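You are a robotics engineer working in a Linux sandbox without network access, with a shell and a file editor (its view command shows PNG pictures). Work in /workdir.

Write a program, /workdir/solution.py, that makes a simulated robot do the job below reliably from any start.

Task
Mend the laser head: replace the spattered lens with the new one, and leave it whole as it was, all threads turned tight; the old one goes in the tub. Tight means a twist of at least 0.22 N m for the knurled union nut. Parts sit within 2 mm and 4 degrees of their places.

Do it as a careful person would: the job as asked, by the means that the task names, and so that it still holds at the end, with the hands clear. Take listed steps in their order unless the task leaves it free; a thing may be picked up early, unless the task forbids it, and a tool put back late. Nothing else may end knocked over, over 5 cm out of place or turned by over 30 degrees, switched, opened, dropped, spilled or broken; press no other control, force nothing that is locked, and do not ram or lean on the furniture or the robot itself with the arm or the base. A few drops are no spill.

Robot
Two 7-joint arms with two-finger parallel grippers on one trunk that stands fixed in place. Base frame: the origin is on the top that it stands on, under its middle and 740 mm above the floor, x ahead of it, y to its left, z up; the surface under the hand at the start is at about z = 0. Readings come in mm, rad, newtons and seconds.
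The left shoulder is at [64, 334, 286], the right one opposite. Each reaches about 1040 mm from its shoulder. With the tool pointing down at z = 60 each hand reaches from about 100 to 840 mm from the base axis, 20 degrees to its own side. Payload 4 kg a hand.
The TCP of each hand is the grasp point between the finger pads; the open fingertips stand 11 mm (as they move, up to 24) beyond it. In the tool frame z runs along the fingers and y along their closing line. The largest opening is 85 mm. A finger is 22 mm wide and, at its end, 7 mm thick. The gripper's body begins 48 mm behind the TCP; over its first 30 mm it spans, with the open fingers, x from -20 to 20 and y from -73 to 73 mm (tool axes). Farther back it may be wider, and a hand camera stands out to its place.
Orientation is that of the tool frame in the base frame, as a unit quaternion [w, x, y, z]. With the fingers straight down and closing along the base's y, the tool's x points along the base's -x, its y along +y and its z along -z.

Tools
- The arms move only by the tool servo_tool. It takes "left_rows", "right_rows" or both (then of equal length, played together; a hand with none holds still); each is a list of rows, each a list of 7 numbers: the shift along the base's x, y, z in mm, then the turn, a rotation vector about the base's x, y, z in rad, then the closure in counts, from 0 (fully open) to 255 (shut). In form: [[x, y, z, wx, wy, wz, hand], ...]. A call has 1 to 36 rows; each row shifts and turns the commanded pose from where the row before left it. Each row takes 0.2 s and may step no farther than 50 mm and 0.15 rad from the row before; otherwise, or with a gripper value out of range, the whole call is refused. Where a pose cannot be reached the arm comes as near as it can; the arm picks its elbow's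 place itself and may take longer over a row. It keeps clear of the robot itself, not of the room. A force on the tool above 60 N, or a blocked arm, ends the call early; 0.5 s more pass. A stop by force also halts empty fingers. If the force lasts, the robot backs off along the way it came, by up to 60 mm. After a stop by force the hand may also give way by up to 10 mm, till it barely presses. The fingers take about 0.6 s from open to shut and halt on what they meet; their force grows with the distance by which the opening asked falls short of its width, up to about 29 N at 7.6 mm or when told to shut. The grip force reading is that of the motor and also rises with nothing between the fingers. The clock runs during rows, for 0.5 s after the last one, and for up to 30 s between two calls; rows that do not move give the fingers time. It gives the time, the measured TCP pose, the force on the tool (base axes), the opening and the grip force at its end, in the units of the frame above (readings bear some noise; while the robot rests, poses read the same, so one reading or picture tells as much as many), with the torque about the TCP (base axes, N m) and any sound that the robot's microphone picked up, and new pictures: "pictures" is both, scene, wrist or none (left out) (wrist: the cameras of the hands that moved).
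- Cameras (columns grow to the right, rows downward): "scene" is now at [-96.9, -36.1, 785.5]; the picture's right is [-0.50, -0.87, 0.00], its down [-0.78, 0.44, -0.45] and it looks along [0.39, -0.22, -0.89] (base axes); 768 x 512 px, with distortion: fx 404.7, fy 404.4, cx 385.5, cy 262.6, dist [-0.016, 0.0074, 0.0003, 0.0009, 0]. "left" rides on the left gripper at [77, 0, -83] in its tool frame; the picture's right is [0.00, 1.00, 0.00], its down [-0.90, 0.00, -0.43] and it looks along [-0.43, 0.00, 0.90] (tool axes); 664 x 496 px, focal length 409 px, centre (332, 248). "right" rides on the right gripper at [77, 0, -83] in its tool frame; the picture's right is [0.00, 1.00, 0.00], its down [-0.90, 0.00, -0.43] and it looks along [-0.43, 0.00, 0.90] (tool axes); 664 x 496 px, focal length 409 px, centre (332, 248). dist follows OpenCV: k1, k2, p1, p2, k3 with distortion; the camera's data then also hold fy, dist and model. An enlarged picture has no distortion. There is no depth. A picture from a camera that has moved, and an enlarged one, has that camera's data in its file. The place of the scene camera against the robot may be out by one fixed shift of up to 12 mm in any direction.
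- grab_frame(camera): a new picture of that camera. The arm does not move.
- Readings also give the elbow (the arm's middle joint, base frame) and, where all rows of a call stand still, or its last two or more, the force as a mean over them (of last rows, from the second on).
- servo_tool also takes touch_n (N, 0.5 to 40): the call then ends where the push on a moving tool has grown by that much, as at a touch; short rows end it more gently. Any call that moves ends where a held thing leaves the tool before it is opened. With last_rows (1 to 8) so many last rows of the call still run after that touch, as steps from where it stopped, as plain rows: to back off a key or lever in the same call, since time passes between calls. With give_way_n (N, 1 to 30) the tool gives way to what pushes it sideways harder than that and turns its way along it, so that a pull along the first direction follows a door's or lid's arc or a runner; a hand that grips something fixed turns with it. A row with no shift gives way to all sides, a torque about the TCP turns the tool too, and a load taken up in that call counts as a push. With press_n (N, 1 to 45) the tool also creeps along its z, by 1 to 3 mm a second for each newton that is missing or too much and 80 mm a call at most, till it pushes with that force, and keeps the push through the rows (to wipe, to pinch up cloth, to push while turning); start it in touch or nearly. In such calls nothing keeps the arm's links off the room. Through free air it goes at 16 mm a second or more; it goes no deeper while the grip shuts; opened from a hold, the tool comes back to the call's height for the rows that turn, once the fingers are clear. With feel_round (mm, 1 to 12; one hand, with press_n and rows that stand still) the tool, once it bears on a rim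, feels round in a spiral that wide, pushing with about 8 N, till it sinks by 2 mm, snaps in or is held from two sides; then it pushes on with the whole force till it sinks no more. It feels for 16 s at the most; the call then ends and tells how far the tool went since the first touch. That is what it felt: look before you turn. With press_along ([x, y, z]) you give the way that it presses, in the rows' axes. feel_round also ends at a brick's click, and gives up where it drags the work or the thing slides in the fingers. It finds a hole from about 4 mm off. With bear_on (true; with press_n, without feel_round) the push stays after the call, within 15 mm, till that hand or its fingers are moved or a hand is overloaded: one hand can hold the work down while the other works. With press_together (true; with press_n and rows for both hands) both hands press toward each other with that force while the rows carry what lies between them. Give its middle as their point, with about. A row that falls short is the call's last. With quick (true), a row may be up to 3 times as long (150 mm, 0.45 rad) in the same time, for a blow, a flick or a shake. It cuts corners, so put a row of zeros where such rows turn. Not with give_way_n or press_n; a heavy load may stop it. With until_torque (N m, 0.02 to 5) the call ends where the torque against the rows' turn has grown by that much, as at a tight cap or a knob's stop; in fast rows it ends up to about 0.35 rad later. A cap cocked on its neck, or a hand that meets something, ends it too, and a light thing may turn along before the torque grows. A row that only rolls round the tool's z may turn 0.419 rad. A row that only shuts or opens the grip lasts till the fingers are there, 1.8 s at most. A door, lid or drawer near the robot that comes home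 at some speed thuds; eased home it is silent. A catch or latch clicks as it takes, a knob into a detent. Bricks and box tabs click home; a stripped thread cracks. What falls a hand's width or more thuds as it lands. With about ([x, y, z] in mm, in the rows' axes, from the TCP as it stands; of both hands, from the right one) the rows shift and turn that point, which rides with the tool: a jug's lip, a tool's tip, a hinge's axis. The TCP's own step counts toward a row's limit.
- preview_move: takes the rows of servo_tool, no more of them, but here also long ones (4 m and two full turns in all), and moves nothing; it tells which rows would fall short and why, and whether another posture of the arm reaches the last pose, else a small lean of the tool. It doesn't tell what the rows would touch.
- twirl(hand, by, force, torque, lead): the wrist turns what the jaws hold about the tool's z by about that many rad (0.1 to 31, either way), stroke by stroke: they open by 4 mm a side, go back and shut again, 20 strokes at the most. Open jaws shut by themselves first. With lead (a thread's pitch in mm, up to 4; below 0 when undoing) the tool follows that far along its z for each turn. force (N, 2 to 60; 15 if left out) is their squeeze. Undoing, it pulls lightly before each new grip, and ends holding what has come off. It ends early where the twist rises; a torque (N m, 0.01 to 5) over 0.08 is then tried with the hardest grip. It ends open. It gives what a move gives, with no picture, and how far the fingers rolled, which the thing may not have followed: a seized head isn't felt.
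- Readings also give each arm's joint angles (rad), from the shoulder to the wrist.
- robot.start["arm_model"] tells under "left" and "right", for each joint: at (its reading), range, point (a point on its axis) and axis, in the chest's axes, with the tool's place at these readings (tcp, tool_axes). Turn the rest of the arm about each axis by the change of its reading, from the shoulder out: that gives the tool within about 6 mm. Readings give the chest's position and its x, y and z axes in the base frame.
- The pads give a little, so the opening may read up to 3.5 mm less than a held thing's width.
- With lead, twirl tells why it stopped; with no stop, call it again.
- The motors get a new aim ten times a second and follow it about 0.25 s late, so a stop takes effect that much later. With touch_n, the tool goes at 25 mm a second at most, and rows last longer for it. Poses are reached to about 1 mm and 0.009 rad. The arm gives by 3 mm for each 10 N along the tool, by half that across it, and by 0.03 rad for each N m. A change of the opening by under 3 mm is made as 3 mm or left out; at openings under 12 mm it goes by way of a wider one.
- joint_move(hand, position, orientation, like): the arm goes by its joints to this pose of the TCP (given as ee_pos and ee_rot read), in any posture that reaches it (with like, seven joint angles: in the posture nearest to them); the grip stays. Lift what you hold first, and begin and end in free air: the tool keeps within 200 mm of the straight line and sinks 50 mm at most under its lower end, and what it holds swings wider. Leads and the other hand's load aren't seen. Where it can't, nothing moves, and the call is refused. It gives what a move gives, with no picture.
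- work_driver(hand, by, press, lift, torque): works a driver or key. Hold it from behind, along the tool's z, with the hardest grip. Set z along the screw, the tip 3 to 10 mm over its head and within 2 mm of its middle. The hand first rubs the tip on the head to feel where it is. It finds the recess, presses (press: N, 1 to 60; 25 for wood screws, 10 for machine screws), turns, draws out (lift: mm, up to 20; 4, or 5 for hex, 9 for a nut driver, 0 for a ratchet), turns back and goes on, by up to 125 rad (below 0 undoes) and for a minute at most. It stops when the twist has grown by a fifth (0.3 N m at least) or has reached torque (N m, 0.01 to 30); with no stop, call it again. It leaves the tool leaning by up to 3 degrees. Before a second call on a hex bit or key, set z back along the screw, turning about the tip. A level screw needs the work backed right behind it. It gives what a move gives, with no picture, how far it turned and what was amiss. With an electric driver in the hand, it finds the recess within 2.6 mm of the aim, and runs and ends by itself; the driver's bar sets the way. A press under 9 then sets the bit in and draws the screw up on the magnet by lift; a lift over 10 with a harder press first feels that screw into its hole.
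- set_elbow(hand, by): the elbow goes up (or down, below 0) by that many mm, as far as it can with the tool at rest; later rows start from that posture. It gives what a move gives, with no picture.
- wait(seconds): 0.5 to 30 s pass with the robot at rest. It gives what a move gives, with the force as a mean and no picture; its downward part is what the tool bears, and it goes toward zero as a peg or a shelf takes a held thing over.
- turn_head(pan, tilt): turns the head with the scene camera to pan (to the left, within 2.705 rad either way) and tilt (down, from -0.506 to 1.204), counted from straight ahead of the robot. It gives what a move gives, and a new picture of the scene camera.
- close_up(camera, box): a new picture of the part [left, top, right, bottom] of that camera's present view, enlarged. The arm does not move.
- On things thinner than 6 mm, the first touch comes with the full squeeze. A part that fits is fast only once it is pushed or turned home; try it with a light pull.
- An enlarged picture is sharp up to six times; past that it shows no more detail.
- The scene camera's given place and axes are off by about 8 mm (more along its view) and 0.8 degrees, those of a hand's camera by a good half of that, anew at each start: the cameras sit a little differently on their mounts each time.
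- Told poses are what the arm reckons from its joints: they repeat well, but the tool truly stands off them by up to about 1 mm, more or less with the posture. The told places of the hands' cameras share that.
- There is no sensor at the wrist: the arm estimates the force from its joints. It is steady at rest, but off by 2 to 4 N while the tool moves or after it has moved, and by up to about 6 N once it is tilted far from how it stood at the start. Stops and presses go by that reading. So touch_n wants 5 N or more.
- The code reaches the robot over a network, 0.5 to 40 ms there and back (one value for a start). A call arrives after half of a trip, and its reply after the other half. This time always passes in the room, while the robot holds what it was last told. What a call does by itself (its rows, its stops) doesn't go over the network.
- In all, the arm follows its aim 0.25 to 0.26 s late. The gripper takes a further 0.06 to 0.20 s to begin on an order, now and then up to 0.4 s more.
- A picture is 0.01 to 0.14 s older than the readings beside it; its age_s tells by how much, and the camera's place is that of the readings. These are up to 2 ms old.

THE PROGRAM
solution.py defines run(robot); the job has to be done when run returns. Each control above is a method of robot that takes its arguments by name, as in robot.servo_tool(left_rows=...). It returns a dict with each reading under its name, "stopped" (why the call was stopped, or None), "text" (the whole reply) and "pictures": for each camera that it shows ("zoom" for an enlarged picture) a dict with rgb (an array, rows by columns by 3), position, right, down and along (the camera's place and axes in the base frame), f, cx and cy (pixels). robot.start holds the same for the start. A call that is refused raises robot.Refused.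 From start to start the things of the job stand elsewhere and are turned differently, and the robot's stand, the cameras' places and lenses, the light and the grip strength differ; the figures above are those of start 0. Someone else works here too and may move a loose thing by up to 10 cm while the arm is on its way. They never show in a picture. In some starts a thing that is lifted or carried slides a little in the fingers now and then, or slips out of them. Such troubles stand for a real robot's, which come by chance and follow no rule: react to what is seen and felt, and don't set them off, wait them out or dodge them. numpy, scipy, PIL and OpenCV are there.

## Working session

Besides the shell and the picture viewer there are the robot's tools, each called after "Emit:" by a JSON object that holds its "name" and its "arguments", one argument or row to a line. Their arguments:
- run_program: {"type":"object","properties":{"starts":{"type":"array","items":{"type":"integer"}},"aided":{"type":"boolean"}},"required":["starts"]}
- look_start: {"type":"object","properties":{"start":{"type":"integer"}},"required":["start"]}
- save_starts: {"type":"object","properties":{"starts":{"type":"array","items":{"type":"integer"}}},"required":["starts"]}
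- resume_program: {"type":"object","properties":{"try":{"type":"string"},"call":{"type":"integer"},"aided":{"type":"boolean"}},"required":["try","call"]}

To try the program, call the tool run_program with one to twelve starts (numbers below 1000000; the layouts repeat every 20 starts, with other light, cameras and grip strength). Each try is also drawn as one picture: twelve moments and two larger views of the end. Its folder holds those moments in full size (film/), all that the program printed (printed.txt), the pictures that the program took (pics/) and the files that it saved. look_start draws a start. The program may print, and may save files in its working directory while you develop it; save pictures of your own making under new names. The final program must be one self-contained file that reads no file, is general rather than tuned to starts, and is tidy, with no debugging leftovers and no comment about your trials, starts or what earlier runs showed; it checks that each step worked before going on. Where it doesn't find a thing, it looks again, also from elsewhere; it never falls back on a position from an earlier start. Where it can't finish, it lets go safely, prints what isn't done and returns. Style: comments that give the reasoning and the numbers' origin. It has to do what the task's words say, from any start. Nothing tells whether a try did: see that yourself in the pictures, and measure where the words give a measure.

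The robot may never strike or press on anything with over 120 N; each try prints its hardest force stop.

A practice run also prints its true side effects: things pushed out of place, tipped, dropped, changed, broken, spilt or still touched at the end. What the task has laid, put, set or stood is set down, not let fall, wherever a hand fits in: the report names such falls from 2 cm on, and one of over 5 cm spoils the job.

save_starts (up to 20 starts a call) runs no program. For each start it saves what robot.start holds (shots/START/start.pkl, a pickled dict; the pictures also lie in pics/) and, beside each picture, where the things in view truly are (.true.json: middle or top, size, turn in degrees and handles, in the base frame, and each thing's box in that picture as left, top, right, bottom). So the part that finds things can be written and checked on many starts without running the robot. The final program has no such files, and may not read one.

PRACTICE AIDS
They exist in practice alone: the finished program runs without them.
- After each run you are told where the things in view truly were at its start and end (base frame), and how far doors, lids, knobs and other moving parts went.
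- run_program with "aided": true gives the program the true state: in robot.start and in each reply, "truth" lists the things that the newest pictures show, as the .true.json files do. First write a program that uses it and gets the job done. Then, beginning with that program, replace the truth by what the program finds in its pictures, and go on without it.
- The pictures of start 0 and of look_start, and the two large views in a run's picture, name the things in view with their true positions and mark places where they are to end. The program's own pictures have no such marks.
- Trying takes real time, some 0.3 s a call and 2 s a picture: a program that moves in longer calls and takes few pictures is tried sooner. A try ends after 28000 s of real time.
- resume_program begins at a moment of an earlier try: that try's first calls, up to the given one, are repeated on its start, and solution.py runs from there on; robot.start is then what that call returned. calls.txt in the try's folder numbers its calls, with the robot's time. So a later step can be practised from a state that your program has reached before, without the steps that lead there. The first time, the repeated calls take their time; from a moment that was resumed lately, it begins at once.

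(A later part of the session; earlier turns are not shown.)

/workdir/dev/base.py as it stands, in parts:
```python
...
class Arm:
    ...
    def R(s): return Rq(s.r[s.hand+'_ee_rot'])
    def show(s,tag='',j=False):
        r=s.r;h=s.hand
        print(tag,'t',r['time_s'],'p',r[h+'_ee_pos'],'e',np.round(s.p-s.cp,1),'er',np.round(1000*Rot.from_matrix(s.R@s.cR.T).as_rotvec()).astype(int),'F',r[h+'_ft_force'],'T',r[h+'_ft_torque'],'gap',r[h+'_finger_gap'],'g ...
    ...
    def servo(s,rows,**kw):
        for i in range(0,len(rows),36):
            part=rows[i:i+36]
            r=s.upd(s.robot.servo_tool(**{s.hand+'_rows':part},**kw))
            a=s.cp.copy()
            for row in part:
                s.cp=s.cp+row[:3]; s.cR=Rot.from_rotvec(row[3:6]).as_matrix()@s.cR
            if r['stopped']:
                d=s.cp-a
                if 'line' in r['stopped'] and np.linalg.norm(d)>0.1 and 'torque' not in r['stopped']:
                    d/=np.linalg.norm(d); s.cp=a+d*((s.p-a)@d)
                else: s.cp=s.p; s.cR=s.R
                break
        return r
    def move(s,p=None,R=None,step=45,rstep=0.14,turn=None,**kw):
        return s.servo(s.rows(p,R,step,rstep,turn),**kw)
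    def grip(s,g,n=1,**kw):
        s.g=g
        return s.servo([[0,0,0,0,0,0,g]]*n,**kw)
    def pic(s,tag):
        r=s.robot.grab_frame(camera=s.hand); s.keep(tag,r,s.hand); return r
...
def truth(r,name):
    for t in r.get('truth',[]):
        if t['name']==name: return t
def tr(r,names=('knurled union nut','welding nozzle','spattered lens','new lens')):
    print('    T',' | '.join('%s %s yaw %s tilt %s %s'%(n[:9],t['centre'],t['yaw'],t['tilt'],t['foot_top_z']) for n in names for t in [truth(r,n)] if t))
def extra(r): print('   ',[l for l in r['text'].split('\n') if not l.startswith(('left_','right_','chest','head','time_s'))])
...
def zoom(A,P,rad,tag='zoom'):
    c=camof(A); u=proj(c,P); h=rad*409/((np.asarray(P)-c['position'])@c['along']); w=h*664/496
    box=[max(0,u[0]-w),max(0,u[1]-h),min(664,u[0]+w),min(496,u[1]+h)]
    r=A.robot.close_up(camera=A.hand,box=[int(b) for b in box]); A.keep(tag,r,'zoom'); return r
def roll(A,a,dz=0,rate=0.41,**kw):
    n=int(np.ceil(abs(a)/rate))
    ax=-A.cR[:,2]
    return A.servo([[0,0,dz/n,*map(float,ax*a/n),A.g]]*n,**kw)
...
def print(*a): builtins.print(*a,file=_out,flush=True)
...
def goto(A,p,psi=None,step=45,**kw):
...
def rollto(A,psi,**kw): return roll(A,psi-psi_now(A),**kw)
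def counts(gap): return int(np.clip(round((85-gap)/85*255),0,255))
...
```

```bash
cd /workdir; cat $(ls -d runs/* | tail -1)/out.txt | sed 's/knurled u/nut/; s/welding n/noz/; s/spattered/old/' | cut -c1-230
```

```text
B t 4.0 p [329.3, 540.4, 429.8] e [-0.7  0.4 -0.2] er [1 2 2] F [-0.5, -1.1, 0.4] T [0.26, -0.19, -0.2] gap 85.1 gf 0.0 j7 [0.059, 0.066, 0.799, 1.414, -0.047, 1.679, 1.707] [93.0, 334.9, 704.9] 
A t 7.0 p [274.6, -99.1, 300.6] e [-0.4  0.9  0.6] er [-1  1  3] F [0.4, -1.5, 0.3] T [0.27, 0.03, -0.08] gap 85.1 gf 0.1 j7 [1.349, 0.03, 0.553, 1.857, -0.016, 1.262, -2.353] [70.0, -316.0, 706.0] 
cal t 12.3 p [275.1, -99.3, 215.6] e [0.1 0.7 0.6] er [10 -2  9] F [-0.4, -0.1, 0.9] T [0.03, 0.03, -0.06] gap 85.1 gf 0.1 j7 [-0.148, 0.944, -1.845, 2.018, 0.901, 1.508, 1.307] [391.2, -393.0, 537.9] 
cal t 14.0 p [274.3, -99.8, 215.6] e [-0.7  0.2  0.6] er [-1 -4 -4] F [0.9, 0.3, 0.8] T [0.03, 0.19, -0.1] gap 85.1 gf 0.1 j7 [0.129, 0.208, -0.805, 2.021, 0.185, 0.983, 0.607] [143.1, -327.1, 697.9] 
cal t 16.0 p [274.6, -100.1, 215.3] e [-0.4 -0.1  0.3] er [4 0 1] F [-0.8, -0.9, 0.2] T [0.17, -0.15, -0.1] gap 85.1 gf 0.0 j7 [1.073, 0.127, 0.293, 2.051, -0.049, 0.969, -0.717] [91.0, -284.0, 703.1] 
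cal t 17.9 p [274.5, -100.0, 215.7] e [-0.5  0.   0.7] er [-3  0 -5] F [-0.8, -1.1, -0.3] T [0.12, -0.01, -0.05] gap 85.1 gf 0.0 j7 [1.934, 0.321, 1.41, 2.066, -0.363, 1.052, -1.913] [21.1, -197.0, 682.9] 
at t 19.9 p [275.0, -99.5, 145.7] e [0.  0.5 0.2] er [-3  0 -1] F [0.3, 0.4, 0.3] T [0.06, 0.0, -0.06] gap 63.9 gf 0.0 j7 -1.728  
grip t 21.8 p [275.1, -99.5, 145.9] e [0.1 0.5 0.4] er [-3  0 -1] F [-0.4, -0.5, 1.0] T [0.22, -0.15, -0.06] gap 52.4 gf 29.3 j7 -1.73  
turned t 25.8 p [274.5, -99.9, 147.4] e [-0.5  0.1  0.8] er [ 2 -2  5] F [-3.0, -2.0, 0.9] T [0.1, 0.23, -0.14] gap 52.4 gf 28.7 j7 1.257  
pull t 26.7 p [274.5, -99.9, 147.5] e [-0.5  0.1 -3.1] er [ 2 -2  5] F [-2.1, -0.1, -9.5] T [0.18, 0.15, -0.12] gap 52.4 gf 28.6 j7 1.258  
open t 28.3 p [274.8, -99.7, 147.6] e [-0.2  0.3  1. ] er [ 4 -2  5] F [0.5, -0.8, 0.3] T [0.23, 0.02, -0.12] gap 64.4 gf 0.0 j7 1.262  
back t 32.1 p [275.3, -99.2, 146.5] e [0.3 0.8 0.7] er [ 0 -3 -1] F [0.5, -1.2, 0.0] T [0.2, 0.2, -0.08] gap 64.4 gf 0.1 j7 -1.398  
grip t 33.6 p [275.1, -99.8, 147.1] e [0.1 0.2 1.3] er [ 1 -1 -2] F [-0.3, -0.4, 2.8] T [0.07, 0.09, -0.16] gap 52.0 gf 28.7 j7 -1.398  
turned t 37.5 p [274.3, -99.9, 148.5] e [-0.7  0.1  1.5] er [ 4 -2  7] F [-1.9, -3.6, 1.3] T [-0.09, -0.03, -0.13] gap 52.0 gf 29.2 j7 1.358  
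pull t 38.5 p [274.3, -99.9, 148.6] e [-0.7  0.1 -2.4] er [ 4 -2  5] F [-0.2, -0.6, -9.2] T [0.02, -0.09, -0.02] gap 52.0 gf 28.4 j7 1.358  
open t 40.1 p [274.2, -99.9, 147.5] e [-0.8  0.1  0.5] er [ 4 -2  3] F [0.1, 0.9, 0.7] T [-0.23, 0.02, -0.16] gap 64.4 gf 0.2 j7 1.354  
back t 43.9 p [274.7, -99.3, 146.5] e [-0.3  0.7  0.7] er [-3 -3 -5] F [-0.4, 1.0, 0.7] T [-0.09, -0.05, -0.17] gap 64.4 gf 0.0 j7 -1.316  
grip t 45.7 p [275.3, -99.5, 148.0] e [0.3 0.5 2.2] er [1 4 3] F [-0.8, -1.2, 6.2] T [0.11, 0.08, -0.03] gap 51.5 gf 27.7 j7 -1.309  
turned t 49.6 p [274.6, -99.8, 149.8] e [-0.4  0.2  2.8] er [0 0 3] F [0.5, -0.5, 5.8] T [-0.24, 0.24, -0.18] gap 51.3 gf 26.3 j7 1.382  
pull t 50.5 p [274.6, -99.8, 149.8] e [-0.4  0.2 -1.2] er [0 2 3] F [1.2, 1.6, -5.3] T [-0.21, 0.2, -0.13] gap 51.3 gf 26.3 j7 1.382  
open t 52.9 p [274.6, -99.8, 149.8] e [-0.4  0.2  2.8] er [0 2 3] F [0.9, 1.5, 0.5] T [-0.26, 0.23, -0.13] gap 64.4 gf 0.0 j7 1.384  
back t 56.8 p [274.9, -99.6, 145.7] e [-0.1  0.4 -0.1] er [-6 -3 -2] F [-0.5, 1.1, -0.9] T [-0.08, 0.06, 0.02] gap 64.4 gf 0.1 j7 -1.361  
grip t 58.2 p [275.3, -99.3, 146.4] e [0.3 0.7 0.6] er [ 0  0 -2] F [0.1, -0.1, -0.7] T [0.01, 0.09, -0.1] gap 53.6 gf 28.4 j7 -1.36  
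turned t 62.0 p [274.2, -99.8, 147.1] e [-0.8  0.2  0.1] er [ 2  2 11] F [-6.4, -1.1, -0.3] T [0.06, 0.23, -0.2] gap 52.9 gf 27.9 j7 1.363  
pull t 62.9 p [274.2, -99.8, 147.1] e [-0.8  0.2 -3.9] er [ 4  2 11] F [-2.5, 1.9, -11.7] T [0.09, 0.19, -0.18] gap 52.9 gf 27.6 j7 1.363  
open t 65.0 p [274.5, -99.7, 147.2] e [-0.5  0.3  0.2] er [4 2 9] F [1.1, 0.2, 0.2] T [-0.03, 0.2, -0.05] gap 64.4 gf 0.0 j7 1.365  
back t 68.8 p [275.4, -99.1, 146.3] e [0.4 0.9 0.5] er [-1 -4 -2] F [0.2, 0.1, 0.3] T [0.03, 0.04, -0.08] gap 64.4 gf 0.0 j7 -1.312  
grip t 70.4 p [275.2, -99.2, 146.1] e [0.2 0.8 0.3] er [4 4 1] F [1.0, -1.3, 0.4] T [0.18, 0.07, -0.02] gap 53.6 gf 28.9 j7 -1.306  
turned t 74.2 p [274.6, -100.0, 147.5] e [-0.4  0.   0.5] er [ 2 -2  3] F [-4.6, -0.5, -3.7] T [0.23, -0.14, -0.2] gap 53.1 gf 27.7 j7 1.374  
pull t 75.2 p [274.6, -100.0, 147.6] e [-0.4  0.  -3.4] er [ 4 -2  7] F [-3.6, 2.1, -14.2] T [0.18, -0.13, -0.13] gap 53.1 gf 27.5 j7 1.379  
    T nut [275.0, -100.0, 120.0] yaw -162.0 tilt 0 [102.0, 137.0] | noz [275.0, -100.0, 150.0] yaw -90.0 tilt 0 [108.0, 192.0] | new lens [458.0, -84.0, 8.0] yaw 133.0 tilt 0 [0.0, 15.0]
open t 77.2 p [274.8, -99.9, 147.6] e [-0.2  0.1  0.6] er [ 2 -2  7] F [0.3, -0.1, -1.0] T [0.04, -0.01, -0.2] gap 64.4 gf 0.0 j7 1.379  
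back t 81.2 p [275.3, -99.5, 145.8] e [ 0.3  0.5 -0. ] er [ 0 -3  1] F [0.7, -1.0, -0.5] T [0.26, 0.22, -0.02] gap 64.4 gf 0.1 j7 -1.353  
grip t 82.6 p [275.1, -99.8, 146.2] e [0.1 0.2 0.4] er [ 1 -4  1] F [0.2, -0.1, 0.4] T [0.07, 0.07, -0.08] gap 53.6 gf 29.2 j7 -1.351  
turned t 86.4 p [275.5, -99.5, 147.5] e [0.5 0.5 0.5] er [4 2 1] F [-0.7, -0.5, -1.7] T [0.06, -0.15, -0.05] gap 53.6 gf 28.7 j7 1.358  
pull t 87.3 p [275.1, -99.8, 151.0] e [0.1 0.2 0. ] er [ 4 -2 -1] F [-0.1, -0.1, -0.9] T [0.03, 0.1, -0.11] gap 53.6 gf 28.9 j7 1.358  
    T nut [275.0, -100.0, 125.0] yaw 111.0 tilt 2 [106.0, 143.0] | noz [275.0, -100.0, 150.0] yaw -90.0 tilt 0 [108.0, 192.0] | new lens [458.0, -84.0, 8.0] yaw 133.0 tilt 0 [0.0, 15.0]
up t 89.7 p [274.9, -100.0, 200.2] e [-0.1  0.   0.2] er [ 4 -2 -3] F [0.1, -0.5, 0.1] T [0.19, 0.11, -0.05] gap 53.6 gf 28.7 j7 1.442  
    T nut [275.0, -100.0, 174.0] yaw 111.0 tilt 2 [155.0, 193.0] | noz [275.0, -100.0, 150.0] yaw -90.0 tilt 0 [108.0, 192.0] | old [275.0, -100.0, 107.0] yaw -90.0 tilt 0 [99.0, 114.0] | new lens [458.0, -84.0, 8.0] yaw 133.0 til
up t 91.4 p [274.7, -99.8, 255.8] e [-0.3  0.2 -0.2] er [ 4 -2 -1] F [0.0, -0.4, -1.0] T [0.06, 0.0, -0.05] gap 53.6 gf 29.0 j7 1.504  
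    T nut [274.0, -100.0, 230.0] yaw 111.0 tilt 3 [211.0, 248.0] | noz [275.0, -100.0, 150.0] yaw -90.0 tilt 0 [108.0, 192.0] | old [275.0, -100.0, 107.0] yaw -90.0 tilt 0 [99.0, 114.0] | new lens [458.0, -84.0, 8.0] yaw 133.0 til
nut down t 96.7 p [398.6, -199.6, 44.6] e [-1.4  0.4  0. ] er [0 2 3] F [0.3, 0.2, 0.8] T [0.21, 0.1, -0.03] gap 53.6 gf 28.9 j7 1.628  stopped in row 8 (right hand): the force on the tool changed by as much as was asked; the comm
    T nut [399.0, -200.0, 18.0] yaw 111.0 tilt 1 [0.0, 36.0] | noz [275.0, -100.0, 150.0] yaw -90.0 tilt 0 [108.0, 192.0] | new lens [458.0, -84.0, 8.0] yaw 133.0 tilt 0 [0.0, 15.0]
    T nut [400.0, -200.0, 18.0] yaw 111.0 tilt 0 [0.0, 35.0] | noz [275.0, -100.0, 150.0] yaw -90.0 tilt 0 [108.0, 192.0] | new lens [458.0, -84.0, 8.0] yaw 133.0 tilt 0 [0.0, 15.0]
over nozzle t 103.8 p [275.7, -98.6, 230.4] e [0.7 1.4 0.4] er [-2 -1  2] F [-0.2, -0.6, 0.9] T [0.15, 0.06, -0.05] gap 69.9 gf 0.1 j7 -0.333  
    T nut [400.0, -200.0, 18.0] yaw 111.0 tilt 0 [0.0, 35.0] | noz [275.0, -100.0, 150.0] yaw -90.0 tilt 0 [108.0, 192.0] | old [275.0, -100.0, 107.0] yaw -90.0 tilt 0 [99.0, 114.0] | new lens [458.0, -84.0, 8.0] yaw 133.0 tilt 0 
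nozzle grip t 108.2 p [275.2, -98.9, 158.2] e [0.2 1.1 0.2] er [-3  1  3] F [-0.1, -0.8, 1.0] T [0.19, 0.05, 0.08] gap 22.1 gf 28.9 j7 -0.497  
    T nut [400.0, -200.0, 18.0] yaw 111.0 tilt 0 [0.0, 35.0] | noz [275.0, -100.0, 150.0] yaw -90.0 tilt 0 [108.0, 192.0] | old [275.0, -100.0, 106.0] yaw -90.0 tilt 0 [99.0, 114.0] | new lens [458.0, -84.0, 8.0] yaw 133.0 tilt 0 
up t 109.8 p [275.0, -98.7, 185.4] e [0.  1.3 0.4] er [-3  1  3] F [-0.7, -1.4, -1.0] T [0.18, -0.19, -0.15] gap 22.1 gf 28.5 j7 -0.44  
    T nut [400.0, -200.0, 18.0] yaw 111.0 tilt 0 [0.0, 35.0] | noz [275.0, -100.0, 177.0] yaw -90.0 tilt 0 [135.0, 219.0] | old [275.0, -100.0, 107.0] yaw -90.0 tilt 0 [99.0, 114.0] | new lens [458.0, -84.0, 8.0] yaw 133.0 tilt 0 
    T nut [400.0, -200.0, 18.0] yaw 111.0 tilt 0 [0.0, 35.0] | noz [275.0, -100.0, 207.0] yaw -90.0 tilt 0 [165.0, 249.0] | old [275.0, -100.0, 107.0] yaw -90.0 tilt 0 [99.0, 114.0] | new lens [458.0, -84.0, 8.0] yaw 133.0 tilt 0 
nozzle down t 117.0 p [400.3, -328.8, 50.4] e [0.3 1.2 0. ] er [-2 -1  3] F [-0.6, -1.2, -1.7] T [0.2, -0.09, -0.04] gap 22.1 gf 29.0 j7 -0.01  stopped in row 6 (right hand): the force on the tool changed by as much as was asked; 
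    T nut [400.0, -200.0, 18.0] yaw 111.0 tilt 0 [0.0, 35.0] | noz [400.0, -331.0, 42.0] yaw -90.0 tilt 0 [0.0, 84.0] | old [275.0, -100.0, 107.0] yaw -90.0 tilt 0 [99.0, 114.0] | new lens [458.0, -84.0, 8.0] yaw 133.0 tilt 0 [0.0
    T nut [400.0, -200.0, 18.0] yaw 111.0 tilt 0 [0.0, 35.0] | noz [400.0, -331.0, 42.0] yaw -90.0 tilt 0 [0.0, 84.0] | old [275.0, -100.0, 107.0] yaw -90.0 tilt 0 [99.0, 114.0] | new lens [458.0, -84.0, 8.0] yaw 133.0 tilt 0 [0.0
    T nut [400.0, -200.0, 18.0] yaw 111.0 tilt 0 [0.0, 35.0] | noz [400.0, -331.0, 42.0] yaw -90.0 tilt 0 [0.0, 84.0] | old [275.0, -100.0, 107.0] yaw -90.0 tilt 0 [99.0, 114.0] | new lens [458.0, -84.0, 8.0] yaw 133.0 tilt 0 [0.0
neck touch t 126.0 p [275.8, -98.7, 124.0] e [0.8 1.3 0. ] er [2 1 3] F [0.1, 0.4, 1.0] T [0.04, 0.26, -0.02] gap 42.1 gf 0.1 j7 -0.578  stopped in row 9 (right hand): the force on the tool changed by as much as was asked; the com
old grip t 127.8 p [275.8, -98.6, 126.8] e [0.8 1.4 0.8] er [4 2 3] F [-1.8, 1.8, 1.9] T [0.24, -0.1, -0.12] gap 35.2 gf 29.0 j7 -0.567  
    T nut [400.0, -200.0, 18.0] yaw 111.0 tilt 0 [0.0, 35.0] | noz [400.0, -331.0, 42.0] yaw -90.0 tilt 0 [0.0, 84.0] | old [275.0, -100.0, 107.0] yaw -90.0 tilt 0 [99.0, 114.0] | new lens [458.0, -84.0, 8.0] yaw 133.0 tilt 0 [0.0
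up t 129.4 p [275.8, -99.0, 150.5] e [0.8 1.  0.5] er [2 1 3] F [-0.6, -0.7, -0.5] T [0.39, -0.05, -0.02] gap 35.2 gf 28.5 j7 -0.503  
    T nut [400.0, -200.0, 18.0] yaw 111.0 tilt 0 [0.0, 35.0] | noz [400.0, -331.0, 42.0] yaw -90.0 tilt 0 [0.0, 84.0] | old [275.0, -101.0, 130.0] yaw -90.0 tilt 0 [123.0, 138.0] | new lens [458.0, -84.0, 8.0] yaw 133.0 tilt 0 [0.
tub down t 136.8 p [277.3, -283.6, 45.4] e [ 2.3  1.4 25.4] er [-2  5  3] F [-1.4, -0.2, -0.3] T [0.1, -0.37, -0.15] gap 35.2 gf 28.3 j7 -0.991  
    T nut [400.0, -200.0, 18.0] yaw 111.0 tilt 0 [0.0, 35.0] | noz [400.0, -331.0, 42.0] yaw -90.0 tilt 0 [0.0, 84.0] | old [277.0, -286.0, 12.0] yaw -85.0 tilt 0 [4.0, 19.0] | new lens [458.0, -84.0, 8.0] yaw 133.0 tilt 0 [0.0, 1
    T nut [400.0, -200.0, 18.0] yaw 111.0 tilt 0 [0.0, 35.0] | noz [400.0, -331.0, 42.0] yaw -90.0 tilt 0 [0.0, 84.0] | new lens [458.0, -84.0, 8.0] yaw 133.0 tilt 0 [0.0, 15.0]
    T nut [400.0, -200.0, 18.0] yaw 111.0 tilt 0 [0.0, 35.0] | noz [400.0, -331.0, 42.0] yaw -90.0 tilt 0 [0.0, 84.0] | new lens [458.0, -84.0, 8.0] yaw 133.0 tilt 0 [0.0, 15.0]
new grip t 151.3 p [461.4, -83.2, 55.0] e [ 3.4  0.8 24. ] er [ 4 -1  1] F [-0.9, 0.2, 1.3] T [-0.14, -0.05, -0.15] gap 0.0 gf 23.6 j7 -2.566  
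    T nut [400.0, -200.0, 18.0] yaw 111.0 tilt 0 [0.0, 35.0] | noz [400.0, -331.0, 42.0] yaw -90.0 tilt 0 [0.0, 84.0] | new lens [458.0, -84.0, 8.0] yaw 133.0 tilt 0 [0.0, 15.0]
    T nut [400.0, -200.0, 18.0] yaw 111.0 tilt 0 [0.0, 35.0] | noz [400.0, -331.0, 42.0] yaw -90.0 tilt 0 [0.0, 84.0] | old [277.0, -286.0, 12.0] yaw -85.0 tilt 0 [4.0, 19.0] | new lens [458.0, -84.0, 8.0] yaw 133.0 tilt 0 [0.0, 1
hover t 157.5 p [277.6, -98.7, 168.9] e [ 2.6  1.3 23.9] er [-4  5  3] F [-0.5, 0.8, 0.6] T [0.04, -0.05, 0.0] gap 0.0 gf 23.6 j7 -0.93  
    T nut [400.0, -200.0, 18.0] yaw 111.0 tilt 0 [0.0, 35.0] | noz [400.0, -331.0, 42.0] yaw -90.0 tilt 0 [0.0, 84.0] | old [277.0, -286.0, 12.0] yaw -85.0 tilt 0 [4.0, 19.0] | new lens [458.0, -84.0, 8.0] yaw 133.0 tilt 0 [0.0, 1
```

```bash
cd /workdir && cat > dev/show.py <<'EOF'
import sys,pickle,numpy as np,cv2
from PIL import Image
L=pickle.load(open(sys.argv[1]+'/log.pkl','rb'))
if len(sys.argv)==2:
    print([(i,e['tag']) for i,e in enumerate(L)]); sys.exit()
idx=[int(a) for a in sys.argv[2:]]
ims=[]
for i in idx:
    a=np.ascontiguousarray(L[i]['pic']['rgb']); a=cv2.resize(a,(664,496)) if a.shape[1]!=664 else a.copy()
    cv2.putText(a,'%d %s'%(i,L[i]['tag']),(5,20),0,0.6,(255,255,0),2); ims.append(a)
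c=2 if len(ims)<=4 else 3
while len(ims)%c: ims.append(0*ims[0])
S=Image.fromarray(np.vstack([np.hstack(ims[i:i+c]) for i in range(0,len(ims),c)]))
if S.width>1600: S=S.resize((1600,int(S.height*1600/S.width)),Image.LANCZOS)
S.save('/tmp/a.png')
EOF
python3 dev/show.py runs/008_start0
```

```text
[(0, 'cal'), (1, 'cal'), (2, 'cal'), (3, 'cal'), (4, 'cal'), (5, 'zcal'), (6, 'pull'), (7, 'pull'), (8, 'nut_held'), (9, 'nut_held'), (10, 'nut_held'), (11, 'nut_held'), (12, 'nut_down'), (13, 'nut_bench'), (14, 'znut'), (15, 'nozzle_on'), (16, 'nozzle_on'), (17, 'znozzle'), (18, 'nozzle_held'), (19, 'nozzle_held'), (20, 'nozzle_held'), (21, 'nozzle_held'), (22, 'nozzle_down'), (23, 'nozzle_bench'), (24, 'znozzle'), (25, 'old'), (26, 'zold'), (27, 'old_held'), (28, 'old_held'), (29, 'old_held'), (30, 'old_held'), (31, 'tub'), (32, 'zold'), (33, 'seat'), (34, 'zseat'), (35, 'new'), (36, 'new'), (37, 'znew'), (38, 'new_held'), (39, 'new_held'), (40, 'new_held')]
```

```bash
cd /workdir && python3 dev/show.py runs/008_start0 34 26 17 24 && cp /tmp/a.png /tmp/b.png && python3 dev/show.py runs/008_start0 5 9 14 19 28 32
```

```text
(no output)
```

View /tmp/b.png

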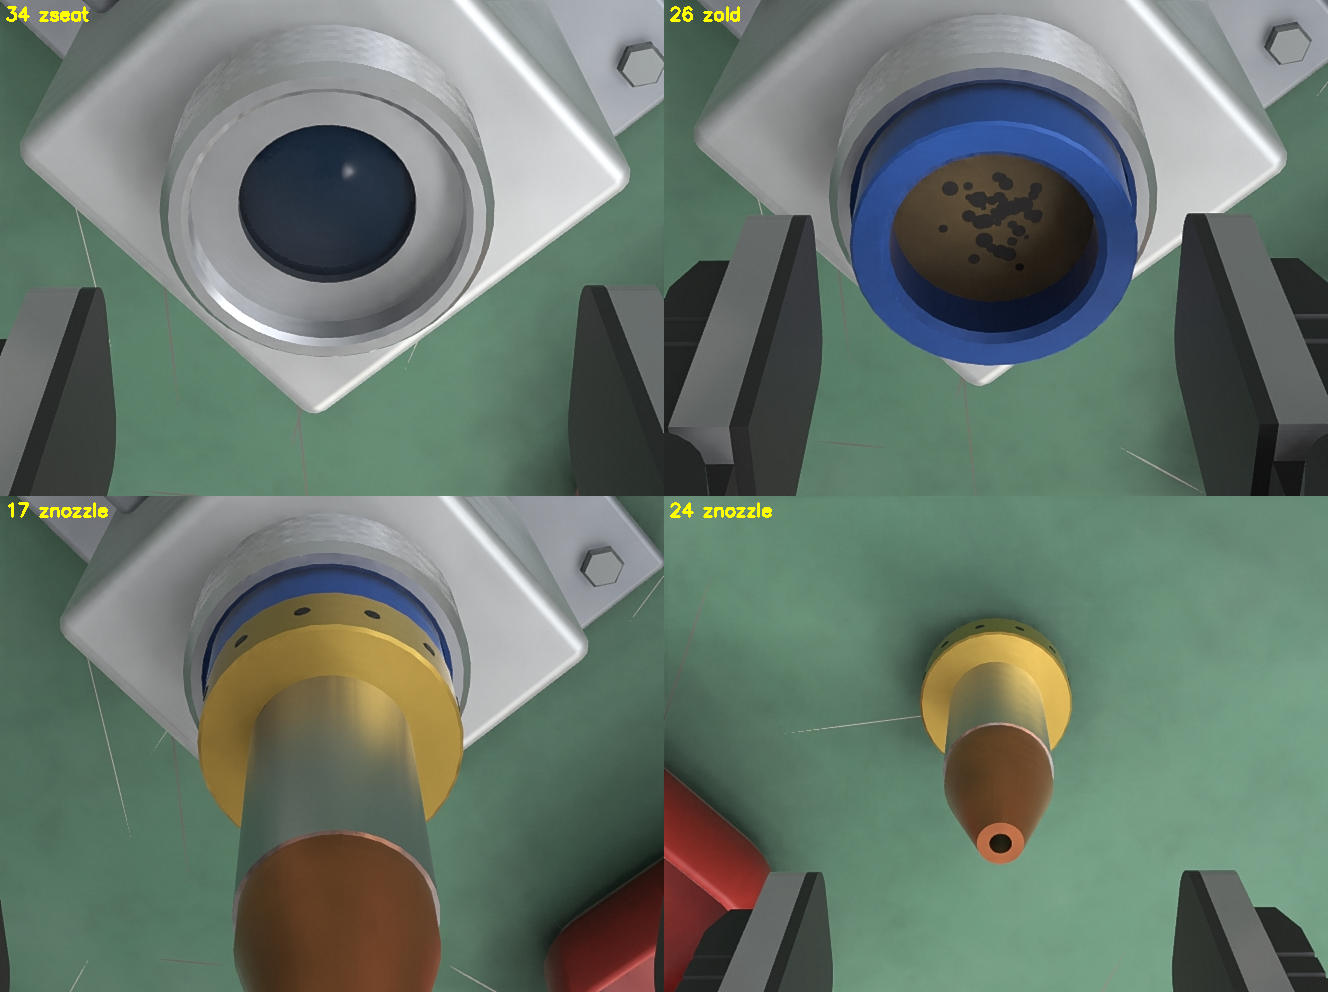

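View /tmp/a.png

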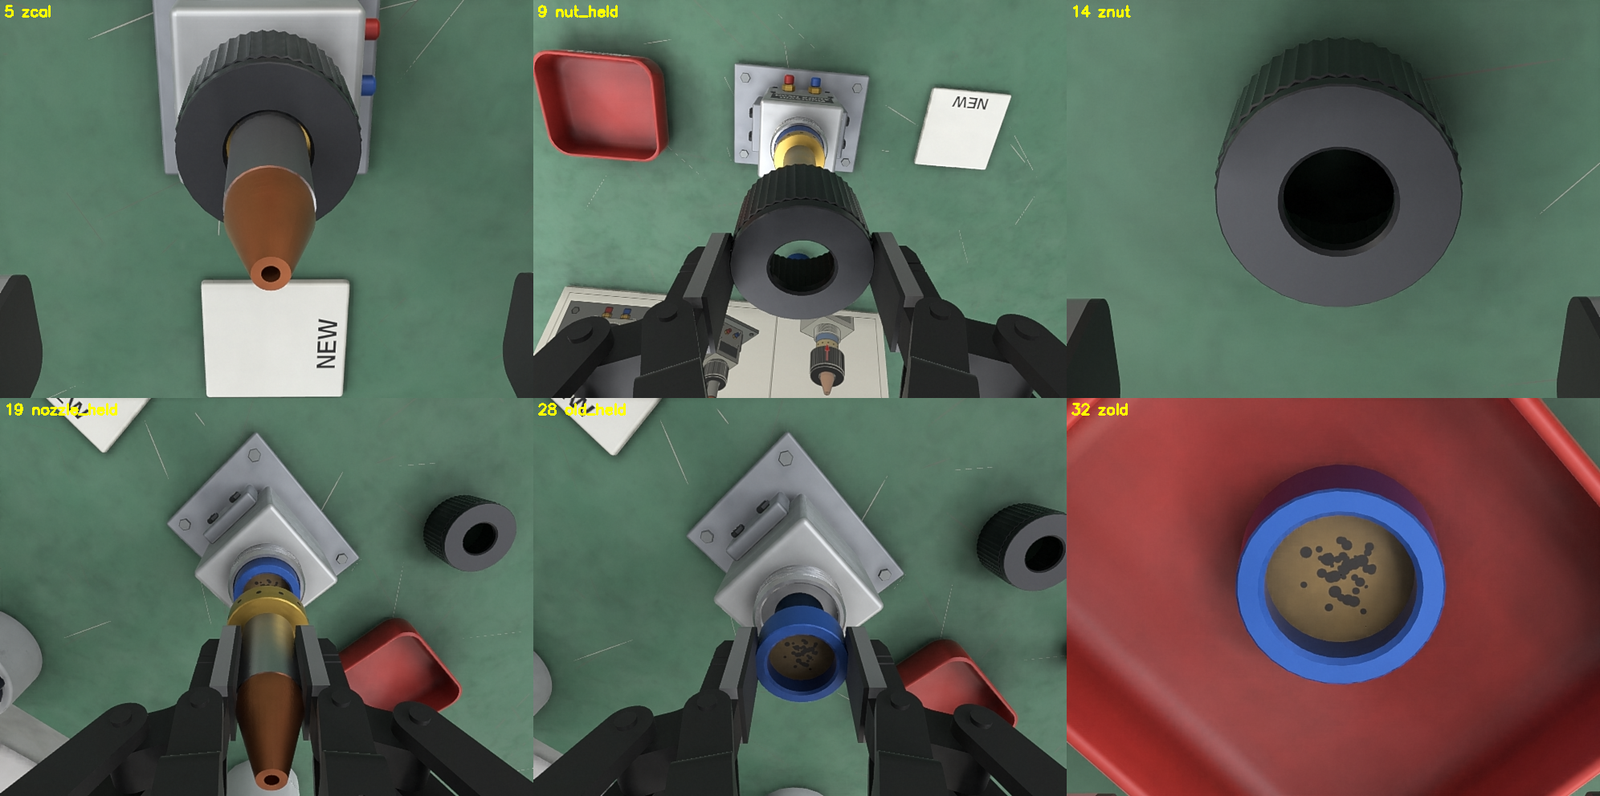

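```bash
cd /workdir && grep -n close_up runs/008_start0/calls.txt; sed -n 108,116p runs/008_start0/calls.txt
python3 - <<'EOF'
import re
s=open('/workdir/dev/base.py').read()
s=s.replace("""            if r['stopped']:
                d=s.cp-a
                if 'line' in r['stopped'] and np.linalg.norm(d)>0.1 and 'torque' not in r['stopped']:
                    d/=np.linalg.norm(d); s.cp=a+d*((s.p-a)@d)
                else: s.cp=s.p; s.cR=s.R
                break
""","""            if r['stopped']:
                s.cp=s.p; s.cR=s.R
                break
            if np.linalg.norm(s.p-s.cp)>8 or np.linalg.norm(Rot.from_matrix(s.R@s.cR.T).as_rotvec())>0.1:
                print('SHORT'); extra(r); s.cp=s.p; s.cR=s.R
            elif np.linalg.norm(r[s.hand+'_ft_force'])<2.5 and np.linalg.norm(s.cp-a)>3: s.cp=s.cp+0.3*(s.p-s.cp)
""")
open('/workdir/dev/base.py','w').write(s)
EOF
cat > dev/e7.py <<'EOF'
def run(robot):
    H=np.array([275,-100,0.]); N=np.array([458,-84,0.]); P1=np.array([400,-200,0.]); P2=np.array([400,-331,0.])
    Z=np.array([0,0,1.])
    A=Arm(robot,'right',robot.wait(seconds=0.5)); A.g=counts(48); A.show('start')
    goto(A,H+200*Z); goto(A,N+200*Z,-2.0); r=A.pic('new'); tr(r,['new lens']); N=np.array(truth(r,'new lens')['centre'])*[1,1,0]
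    goto(A,N+60*Z); r=A.pic('new'); tr(r,['new lens']); zoom(A,N+8*Z,30,'znew'); N=np.array(truth(r,'new lens')['centre'])*[1,1,0]
    goto(A,N+28.5*Z,step=8,touch_n=8); A.grip(255); A.show('new grip'); tr(A.pic('new_held'),['new lens'])
    goto(A,N+170*Z); goto(A,H+170*Z,0.); tr(A.pic('new_held'),['new lens']); goto(A,H+140*Z); A.show('hover'); tr(A.pic('new_held'),['new lens']); zoom(A,H+115*Z,35,'znew_held')
    goto(A,H+120*Z,step=2,touch_n=6); A.show('lens down'); tr(A.pic('new_in'),['new lens'])
    A.grip(counts(48)); goto(A,H+145*Z); tr(A.pic('new_seated'),['new lens']); zoom(A,H+108*Z,32,'znew_seated')
    goto(A,H+200*Z); goto(A,P2+200*Z,0.); goto(A,P2+100*Z); tr(A.pic('nozzle_bench'),['welding nozzle'])
    goto(A,P2+50*Z,step=15); A.grip(255); A.show('nozzle grip')
    goto(A,P2+200*Z); goto(A,H+200*Z,0.); goto(A,H+170*Z); A.show('hover'); tr(A.pic('nozzle_held'),['welding nozzle','new lens'])
    goto(A,H+150*Z,step=2,touch_n=6); A.show('nozzle down'); tr(A.pic('nozzle_in'),['welding nozzle','new lens'])
    A.grip(counts(64)); goto(A,H+230*Z); tr(A.pic('nozzle_seated'),['welding nozzle','new lens'])
    goto(A,P1+230*Z,2.4); goto(A,P1+80*Z); tr(A.pic('nut_bench'),['knurled union nut'])
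    goto(A,P1+45*Z,step=15); A.grip(255); A.show('nut grip')
    goto(A,P1+255*Z); goto(A,H+255*Z,2.4); A.show('hover'); tr(A.pic('nut_held'),['knurled union nut'])
    goto(A,H+160*Z,step=5,touch_n=6); A.show('nut half'); tr(A.pic('nut_held'),['knurled union nut','welding nozzle'])
    goto(A,H+144.5*Z,step=2,touch_n=6); A.show('nut down'); tr(A.pic('nut_held'),['knurled union nut','welding nozzle'])
    for k in range(5):
        r=roll(A,-4.8,dz=-1.15,until_torque=0.2); A.show('turned'); extra(r); tr(A.pic('turn'),['knurled union nut'])
        if r['stopped']: break
        A.grip(counts(64)); rollto(A,2.4); goto(A,H+146.5*Z); A.grip(255); A.show('grip')
EOF
cat dev/base.py dev/e7.py > solution.py
```

```text
13:13 17.9 s close_up
64:64 98.6 s close_up
70:70 104.9 s close_up
87:87 119.2 s close_up
93:93 123.5 s close_up
109:109 138.9 s close_up
114:114 142.3 s close_up
120:120 148.4 s close_up
108 138.8 s grab_frame
109 138.9 s close_up
110 139.8 s servo_tool
111 141.5 s servo_tool
112 142.2 s servo_tool
113 142.2 s grab_frame
114 142.3 s close_up
115 143.1 s servo_tool
116 147.0 s servo_tool
```

Emit:
{"name": "resume_program", "arguments": {
  "try": "008_start0",
  "call": 112,
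  "aided": true
}}

```text
start 0: the program ran to its end; ended at 209 s after 57 calls; force stops 0; side effects: head nozzle is still touched; picture: runs/009_start0/film.png
truly, at the start (base frame, mm): new lens middle [458.0, -84.0, 8.0], turned 133.0 degrees; welding nozzle middle [275.0, -100.0, 150.0], turned -90.0 degrees; knurled union nut middle [275.0, -100.0, 114.0], turned -90.0 degrees; used tub top [275.0, -285.0, 4.0], turned -90.0 degrees; tub middle [275.0, -285.0, 16.0], turned -90.0 degrees; laser head leaflet middle [618.0, -176.0, 133.0], turned -92.0 degrees
truly, at the end (base frame, mm): new lens middle [275.0, -100.0, 106.0], turned -145.0 degrees; welding nozzle middle [275.0, -100.0, 150.0], turned -135.0 degrees; knurled union nut middle [402.0, -263.0, 18.0], turned 111.0 degrees; spattered lens middle [277.0, -286.0, 12.0], turned -85.0 degrees; used tub top [275.0, -285.0, 4.0], turned -90.0 degrees; optics pad middle [270.0, 70.0, 3.0], turned -90.0 degrees; tub middle [275.0, -285.0, 16.0], turned -90.0 degrees; laser head leaflet middle [618.0, -176.0, 133.0], turned -92.0 degrees
```

```bash
cd /workdir; cat $(ls -d runs/* | tail -1)/out.txt | sed 's/knurled u/nut/; s/welding n/noz/; s/spattered/old/' | cut -c1-260
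```

```text
start t 143.2 p [277.4, -98.6, 160.2] e [0. 0. 0.] er [0 0 0] F [-0.2, -0.8, 1.8] T [0.06, 0.03, -0.09] gap 48.1 gf 0.1 j7 -0.958  
    T new lens [458.0, -84.0, 8.0] yaw 133.0 tilt 0 [0.0, 15.0]
    T new lens [458.0, -84.0, 8.0] yaw 133.0 tilt 0 [0.0, 15.0]
new grip t 152.2 p [458.5, -84.4, 28.7] e [ 0.5 -0.5  0.3] er [-6  0  1] F [-0.1, 1.1, 2.0] T [-0.01, 0.07, -0.14] gap 35.6 gf 28.9 j7 -2.606  
    T new lens [459.0, -84.0, 8.0] yaw 134.0 tilt 0 [0.0, 15.0]
    T new lens [275.0, -101.0, 148.0] yaw -96.0 tilt 1 [141.0, 156.0]
hover t 158.2 p [274.5, -99.6, 140.4] e [-0.4  0.3  0.3] er [-2 -1 -5] F [-1.1, -0.5, 1.3] T [0.14, -0.17, -0.08] gap 35.6 gf 28.8 j7 -1.007  
    T new lens [275.0, -100.0, 119.0] yaw -96.0 tilt 1 [111.0, 127.0]
lens down t 160.5 p [274.6, -99.6, 128.0] e [0. 0. 0.] er [0 0 0] F [-0.1, 0.6, 2.0] T [-0.1, 0.01, -0.07] gap 35.6 gf 28.8 j7 -1.03  stopped in row 9 (right hand): the force on the tool changed by as much as was asked; the commanded pose now lies on the row's
    T new lens [275.0, -100.0, 107.0] yaw -96.0 tilt 0 [99.0, 114.0]
    T new lens [275.0, -100.0, 107.0] yaw -96.0 tilt 0 [99.0, 114.0]
    T noz [400.0, -331.0, 42.0] yaw -90.0 tilt 0 [0.0, 84.0]
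nozzle grip t 169.9 p [399.9, -330.9, 50.3] e [-0.1  0.1  0.3] er [-4  2 -1] F [1.3, -0.3, 2.7] T [0.33, 0.1, -0.12] gap 22.1 gf 28.7 j7 -1.171  
hover t 173.9 p [275.4, -100.4, 170.4] e [ 0.3 -0.3  0.3] er [2 1 3] F [-0.5, 0.3, -1.4] T [0.05, 0.02, -0.02] gap 21.6 gf 28.9 j7 -0.922  
    T noz [276.0, -101.0, 159.0] yaw -51.0 tilt 2 [117.0, 202.0] | new lens [275.0, -100.0, 107.0] yaw -96.0 tilt 0 [99.0, 114.0]
nozzle down t 176.0 p [275.1, -100.2, 161.5] e [0. 0. 0.] er [0 0 0] F [-1.7, 0.8, -0.7] T [0.04, -0.1, -0.08] gap 21.6 gf 29.1 j7 -0.934  stopped in row 8 (right hand): the force on the tool changed by as much as was asked; the commanded pose now lies on the 
    T noz [275.0, -101.0, 151.0] yaw -52.0 tilt 1 [108.0, 193.0] | new lens [275.0, -100.0, 107.0] yaw -96.0 tilt 1 [99.0, 115.0]
    T noz [276.0, -100.0, 150.0] yaw -51.0 tilt 0 [108.0, 192.0] | new lens [275.0, -100.0, 107.0] yaw -96.0 tilt 0 [99.0, 114.0]
    T nut [398.0, -261.0, 18.0] yaw 111.0 tilt 0 [0.0, 35.0]
nut grip t 186.3 p [399.5, -199.3, 45.0] e [-0.5  0.7  0. ] er [ 9 -4  4] F [0.2, -0.5, 0.1] T [0.13, 0.03, -0.14] gap 0.0 gf 23.5 j7 1.115  
hover t 189.9 p [275.6, -99.1, 254.9] e [ 0.4  0.6 -0.1] er [ 6 -2  3] F [-0.2, -0.4, 1.3] T [0.13, -0.1, -0.18] gap 0.0 gf 23.5 j7 1.311  
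    T nut [402.0, -263.0, 18.0] yaw 111.0 tilt 0 [0.0, 35.0]
nut half t 192.4 p [276.3, -99.3, 215.2] e [0. 0. 0.] er [0 0 0] F [-1.4, -0.2, 2.0] T [0.05, -0.08, -0.09] gap 0.0 gf 23.0 j7 1.265  stopped in row 10 (right hand): the force on the tool changed by as much as was asked; the commanded pose now lies on the row'
    T nut [402.0, -263.0, 18.0] yaw 111.0 tilt 0 [0.0, 35.0] | noz [276.0, -101.0, 150.0] yaw -51.0 tilt 0 [108.0, 192.0]
nut down t 193.6 p [276.1, -99.4, 215.2] e [0. 0. 0.] er [0 0 0] F [-0.2, -0.8, 1.2] T [0.09, 0.09, -0.03] gap 0.0 gf 23.4 j7 1.265  stopped in row 3 (right hand): the force on the tool changed by as much as was asked; the commanded pose now lies on the row's 
    T nut [402.0, -263.0, 18.0] yaw 111.0 tilt 0 [0.0, 35.0] | noz [275.0, -100.0, 150.0] yaw -51.0 tilt 0 [108.0, 192.0]
turned t 197.9 p [276.1, -99.5, 215.2] e [ 0.  -0.1  1.1] er [ 1 -2 -5] F [-1.5, -1.0, 3.4] T [0.3, -0.18, -0.28] gap 0.0 gf 23.4 j7 -2.093  
    ["right joints allow a turn about the tool's z of: [2.094, -5.411]"]
    T nut [402.0, -263.0, 18.0] yaw 111.0 tilt 0 [0.0, 35.0]
grip t 206.8 p [274.0, -100.0, 149.5] e [-0.6  0.   2.9] er [-2 -2 -2] F [0.0, -2.2, 9.9] T [0.01, 0.12, -0.16] gap 21.6 gf 29.6 j7 1.274  
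turned t 209.3 p [274.4, -100.7, 149.4] e [0. 0. 0.] er [0 0 0] F [0.7, -0.2, 1.0] T [-0.12, 0.04, -0.05] gap 21.6 gf 28.7 j7 0.635  stopped in row 4 (right hand): the torque grew by the amount asked; the commanded pose is now the measured one
    ["right joints allow a turn about the tool's z of: [5.585, -3.665]", 'stopped in row 4 (right hand): the torque grew by the amount asked; the commanded pose is now the measured one']
    T nut [402.0, -263.0, 18.0] yaw 111.0 tilt 0 [0.0, 35.0]
```

```bash
cd /workdir && sed -n 140,156p runs/009_start0/calls.txt
cat > dev/e8.py <<'EOF'
def run(robot):
    H=np.array([275,-100,0.]); NUT=['knurled union nut']
    Z=np.array([0,0,1.])
    A=Arm(robot,'right',robot.wait(seconds=0.5)); A.g=counts(64); A.show('start')
    r=A.pic('nut_bench'); P1=np.array(truth(r,NUT[0])['centre'])*[1,1,0]
    goto(A,P1+80*Z,2.4); tr(A.pic('nut_bench'),NUT)
    goto(A,P1+45*Z,step=15); A.grip(255); A.show('nut grip')
    goto(A,P1+255*Z); goto(A,H+255*Z,2.4); A.show('hover'); tr(A.pic('nut_held'),NUT)
    goto(A,H+160*Z,step=5,touch_n=6); A.show('nut half'); tr(A.pic('nut_held'),['knurled union nut','welding nozzle'])
    goto(A,H+144.5*Z,step=2,touch_n=6); A.show('nut down'); tr(A.pic('nut_held'),['knurled union nut','welding nozzle'])
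    for k in range(5):
        r=roll(A,-4.8,dz=-1.15,until_torque=0.3); A.show('turned'); tr(A.pic('turn'),NUT)
        if r['stopped']: break
        if k==0:
            A.move(A.cp+4*Z,step=2); A.show('pull'); A.move(A.cp-4*Z)
        A.grip(counts(64)); rollto(A,2.4); goto(A,H+146.5*Z); A.grip(255); A.show('grip')
    for k in range(14):
        r=roll(A,-0.3,rate=0.05,until_torque=0.3); A.show('fine'); 
        if r['stopped']: break
    tr(A.pic('turn'),NUT)
    for k in range(12):
        r=roll(A,-0.03,rate=0.05); A.show('over'); extra(r); tr(A.pic('turn'),NUT)
EOF
cat dev/base.py dev/e8.py > solution.py
```

```text
140 169.9 s servo_tool
141 171.3 s servo_tool
142 173.1 s servo_tool
143 173.9 s servo_tool
144 173.9 s grab_frame
145 176.0 s servo_tool
146 176.0 s grab_frame
147 177.2 s servo_tool
148 178.2 s servo_tool
149 178.3 s grab_frame
150 182.3 s servo_tool
151 183.8 s servo_tool
152 183.8 s grab_frame
153 185.0 s servo_tool
154 186.3 s servo_tool
155 187.8 s servo_tool
156 189.9 s servo_tool
```

Emit:
{"name": "resume_program", "arguments": {
  "try": "009_start0",
  "call": 150,
  "aided": true
}}

```text
start 0: the program ran to its end; ended at 273 s after 74 calls; force stops 0; side effects: union nut is still touched; picture: runs/010_start0/film.png
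truly, at the start (base frame, mm): new lens middle [458.0, -84.0, 8.0], turned 133.0 degrees; welding nozzle middle [275.0, -100.0, 150.0], turned -90.0 degrees; knurled union nut middle [275.0, -100.0, 114.0], turned -90.0 degrees; used tub top [275.0, -285.0, 4.0], turned -90.0 degrees; tub middle [275.0, -285.0, 16.0], turned -90.0 degrees; laser head leaflet middle [618.0, -176.0, 133.0], turned -92.0 degrees
truly, at the end (base frame, mm): new lens middle [275.0, -100.0, 107.0], turned -101.0 degrees; welding nozzle middle [400.0, -336.0, 42.0], turned -93.0 degrees; knurled union nut middle [275.0, -100.0, 114.0], turned 137.0 degrees; spattered lens middle [277.0, -286.0, 12.0], turned -85.0 degrees; used tub top [275.0, -285.0, 4.0], turned -90.0 degrees; optics pad middle [270.0, 70.0, 3.0], turned -90.0 degrees; tub middle [275.0, -285.0, 16.0], turned -90.0 degrees; laser head leaflet middle [618.0, -176.0, 133.0], turned -92.0 degrees
```

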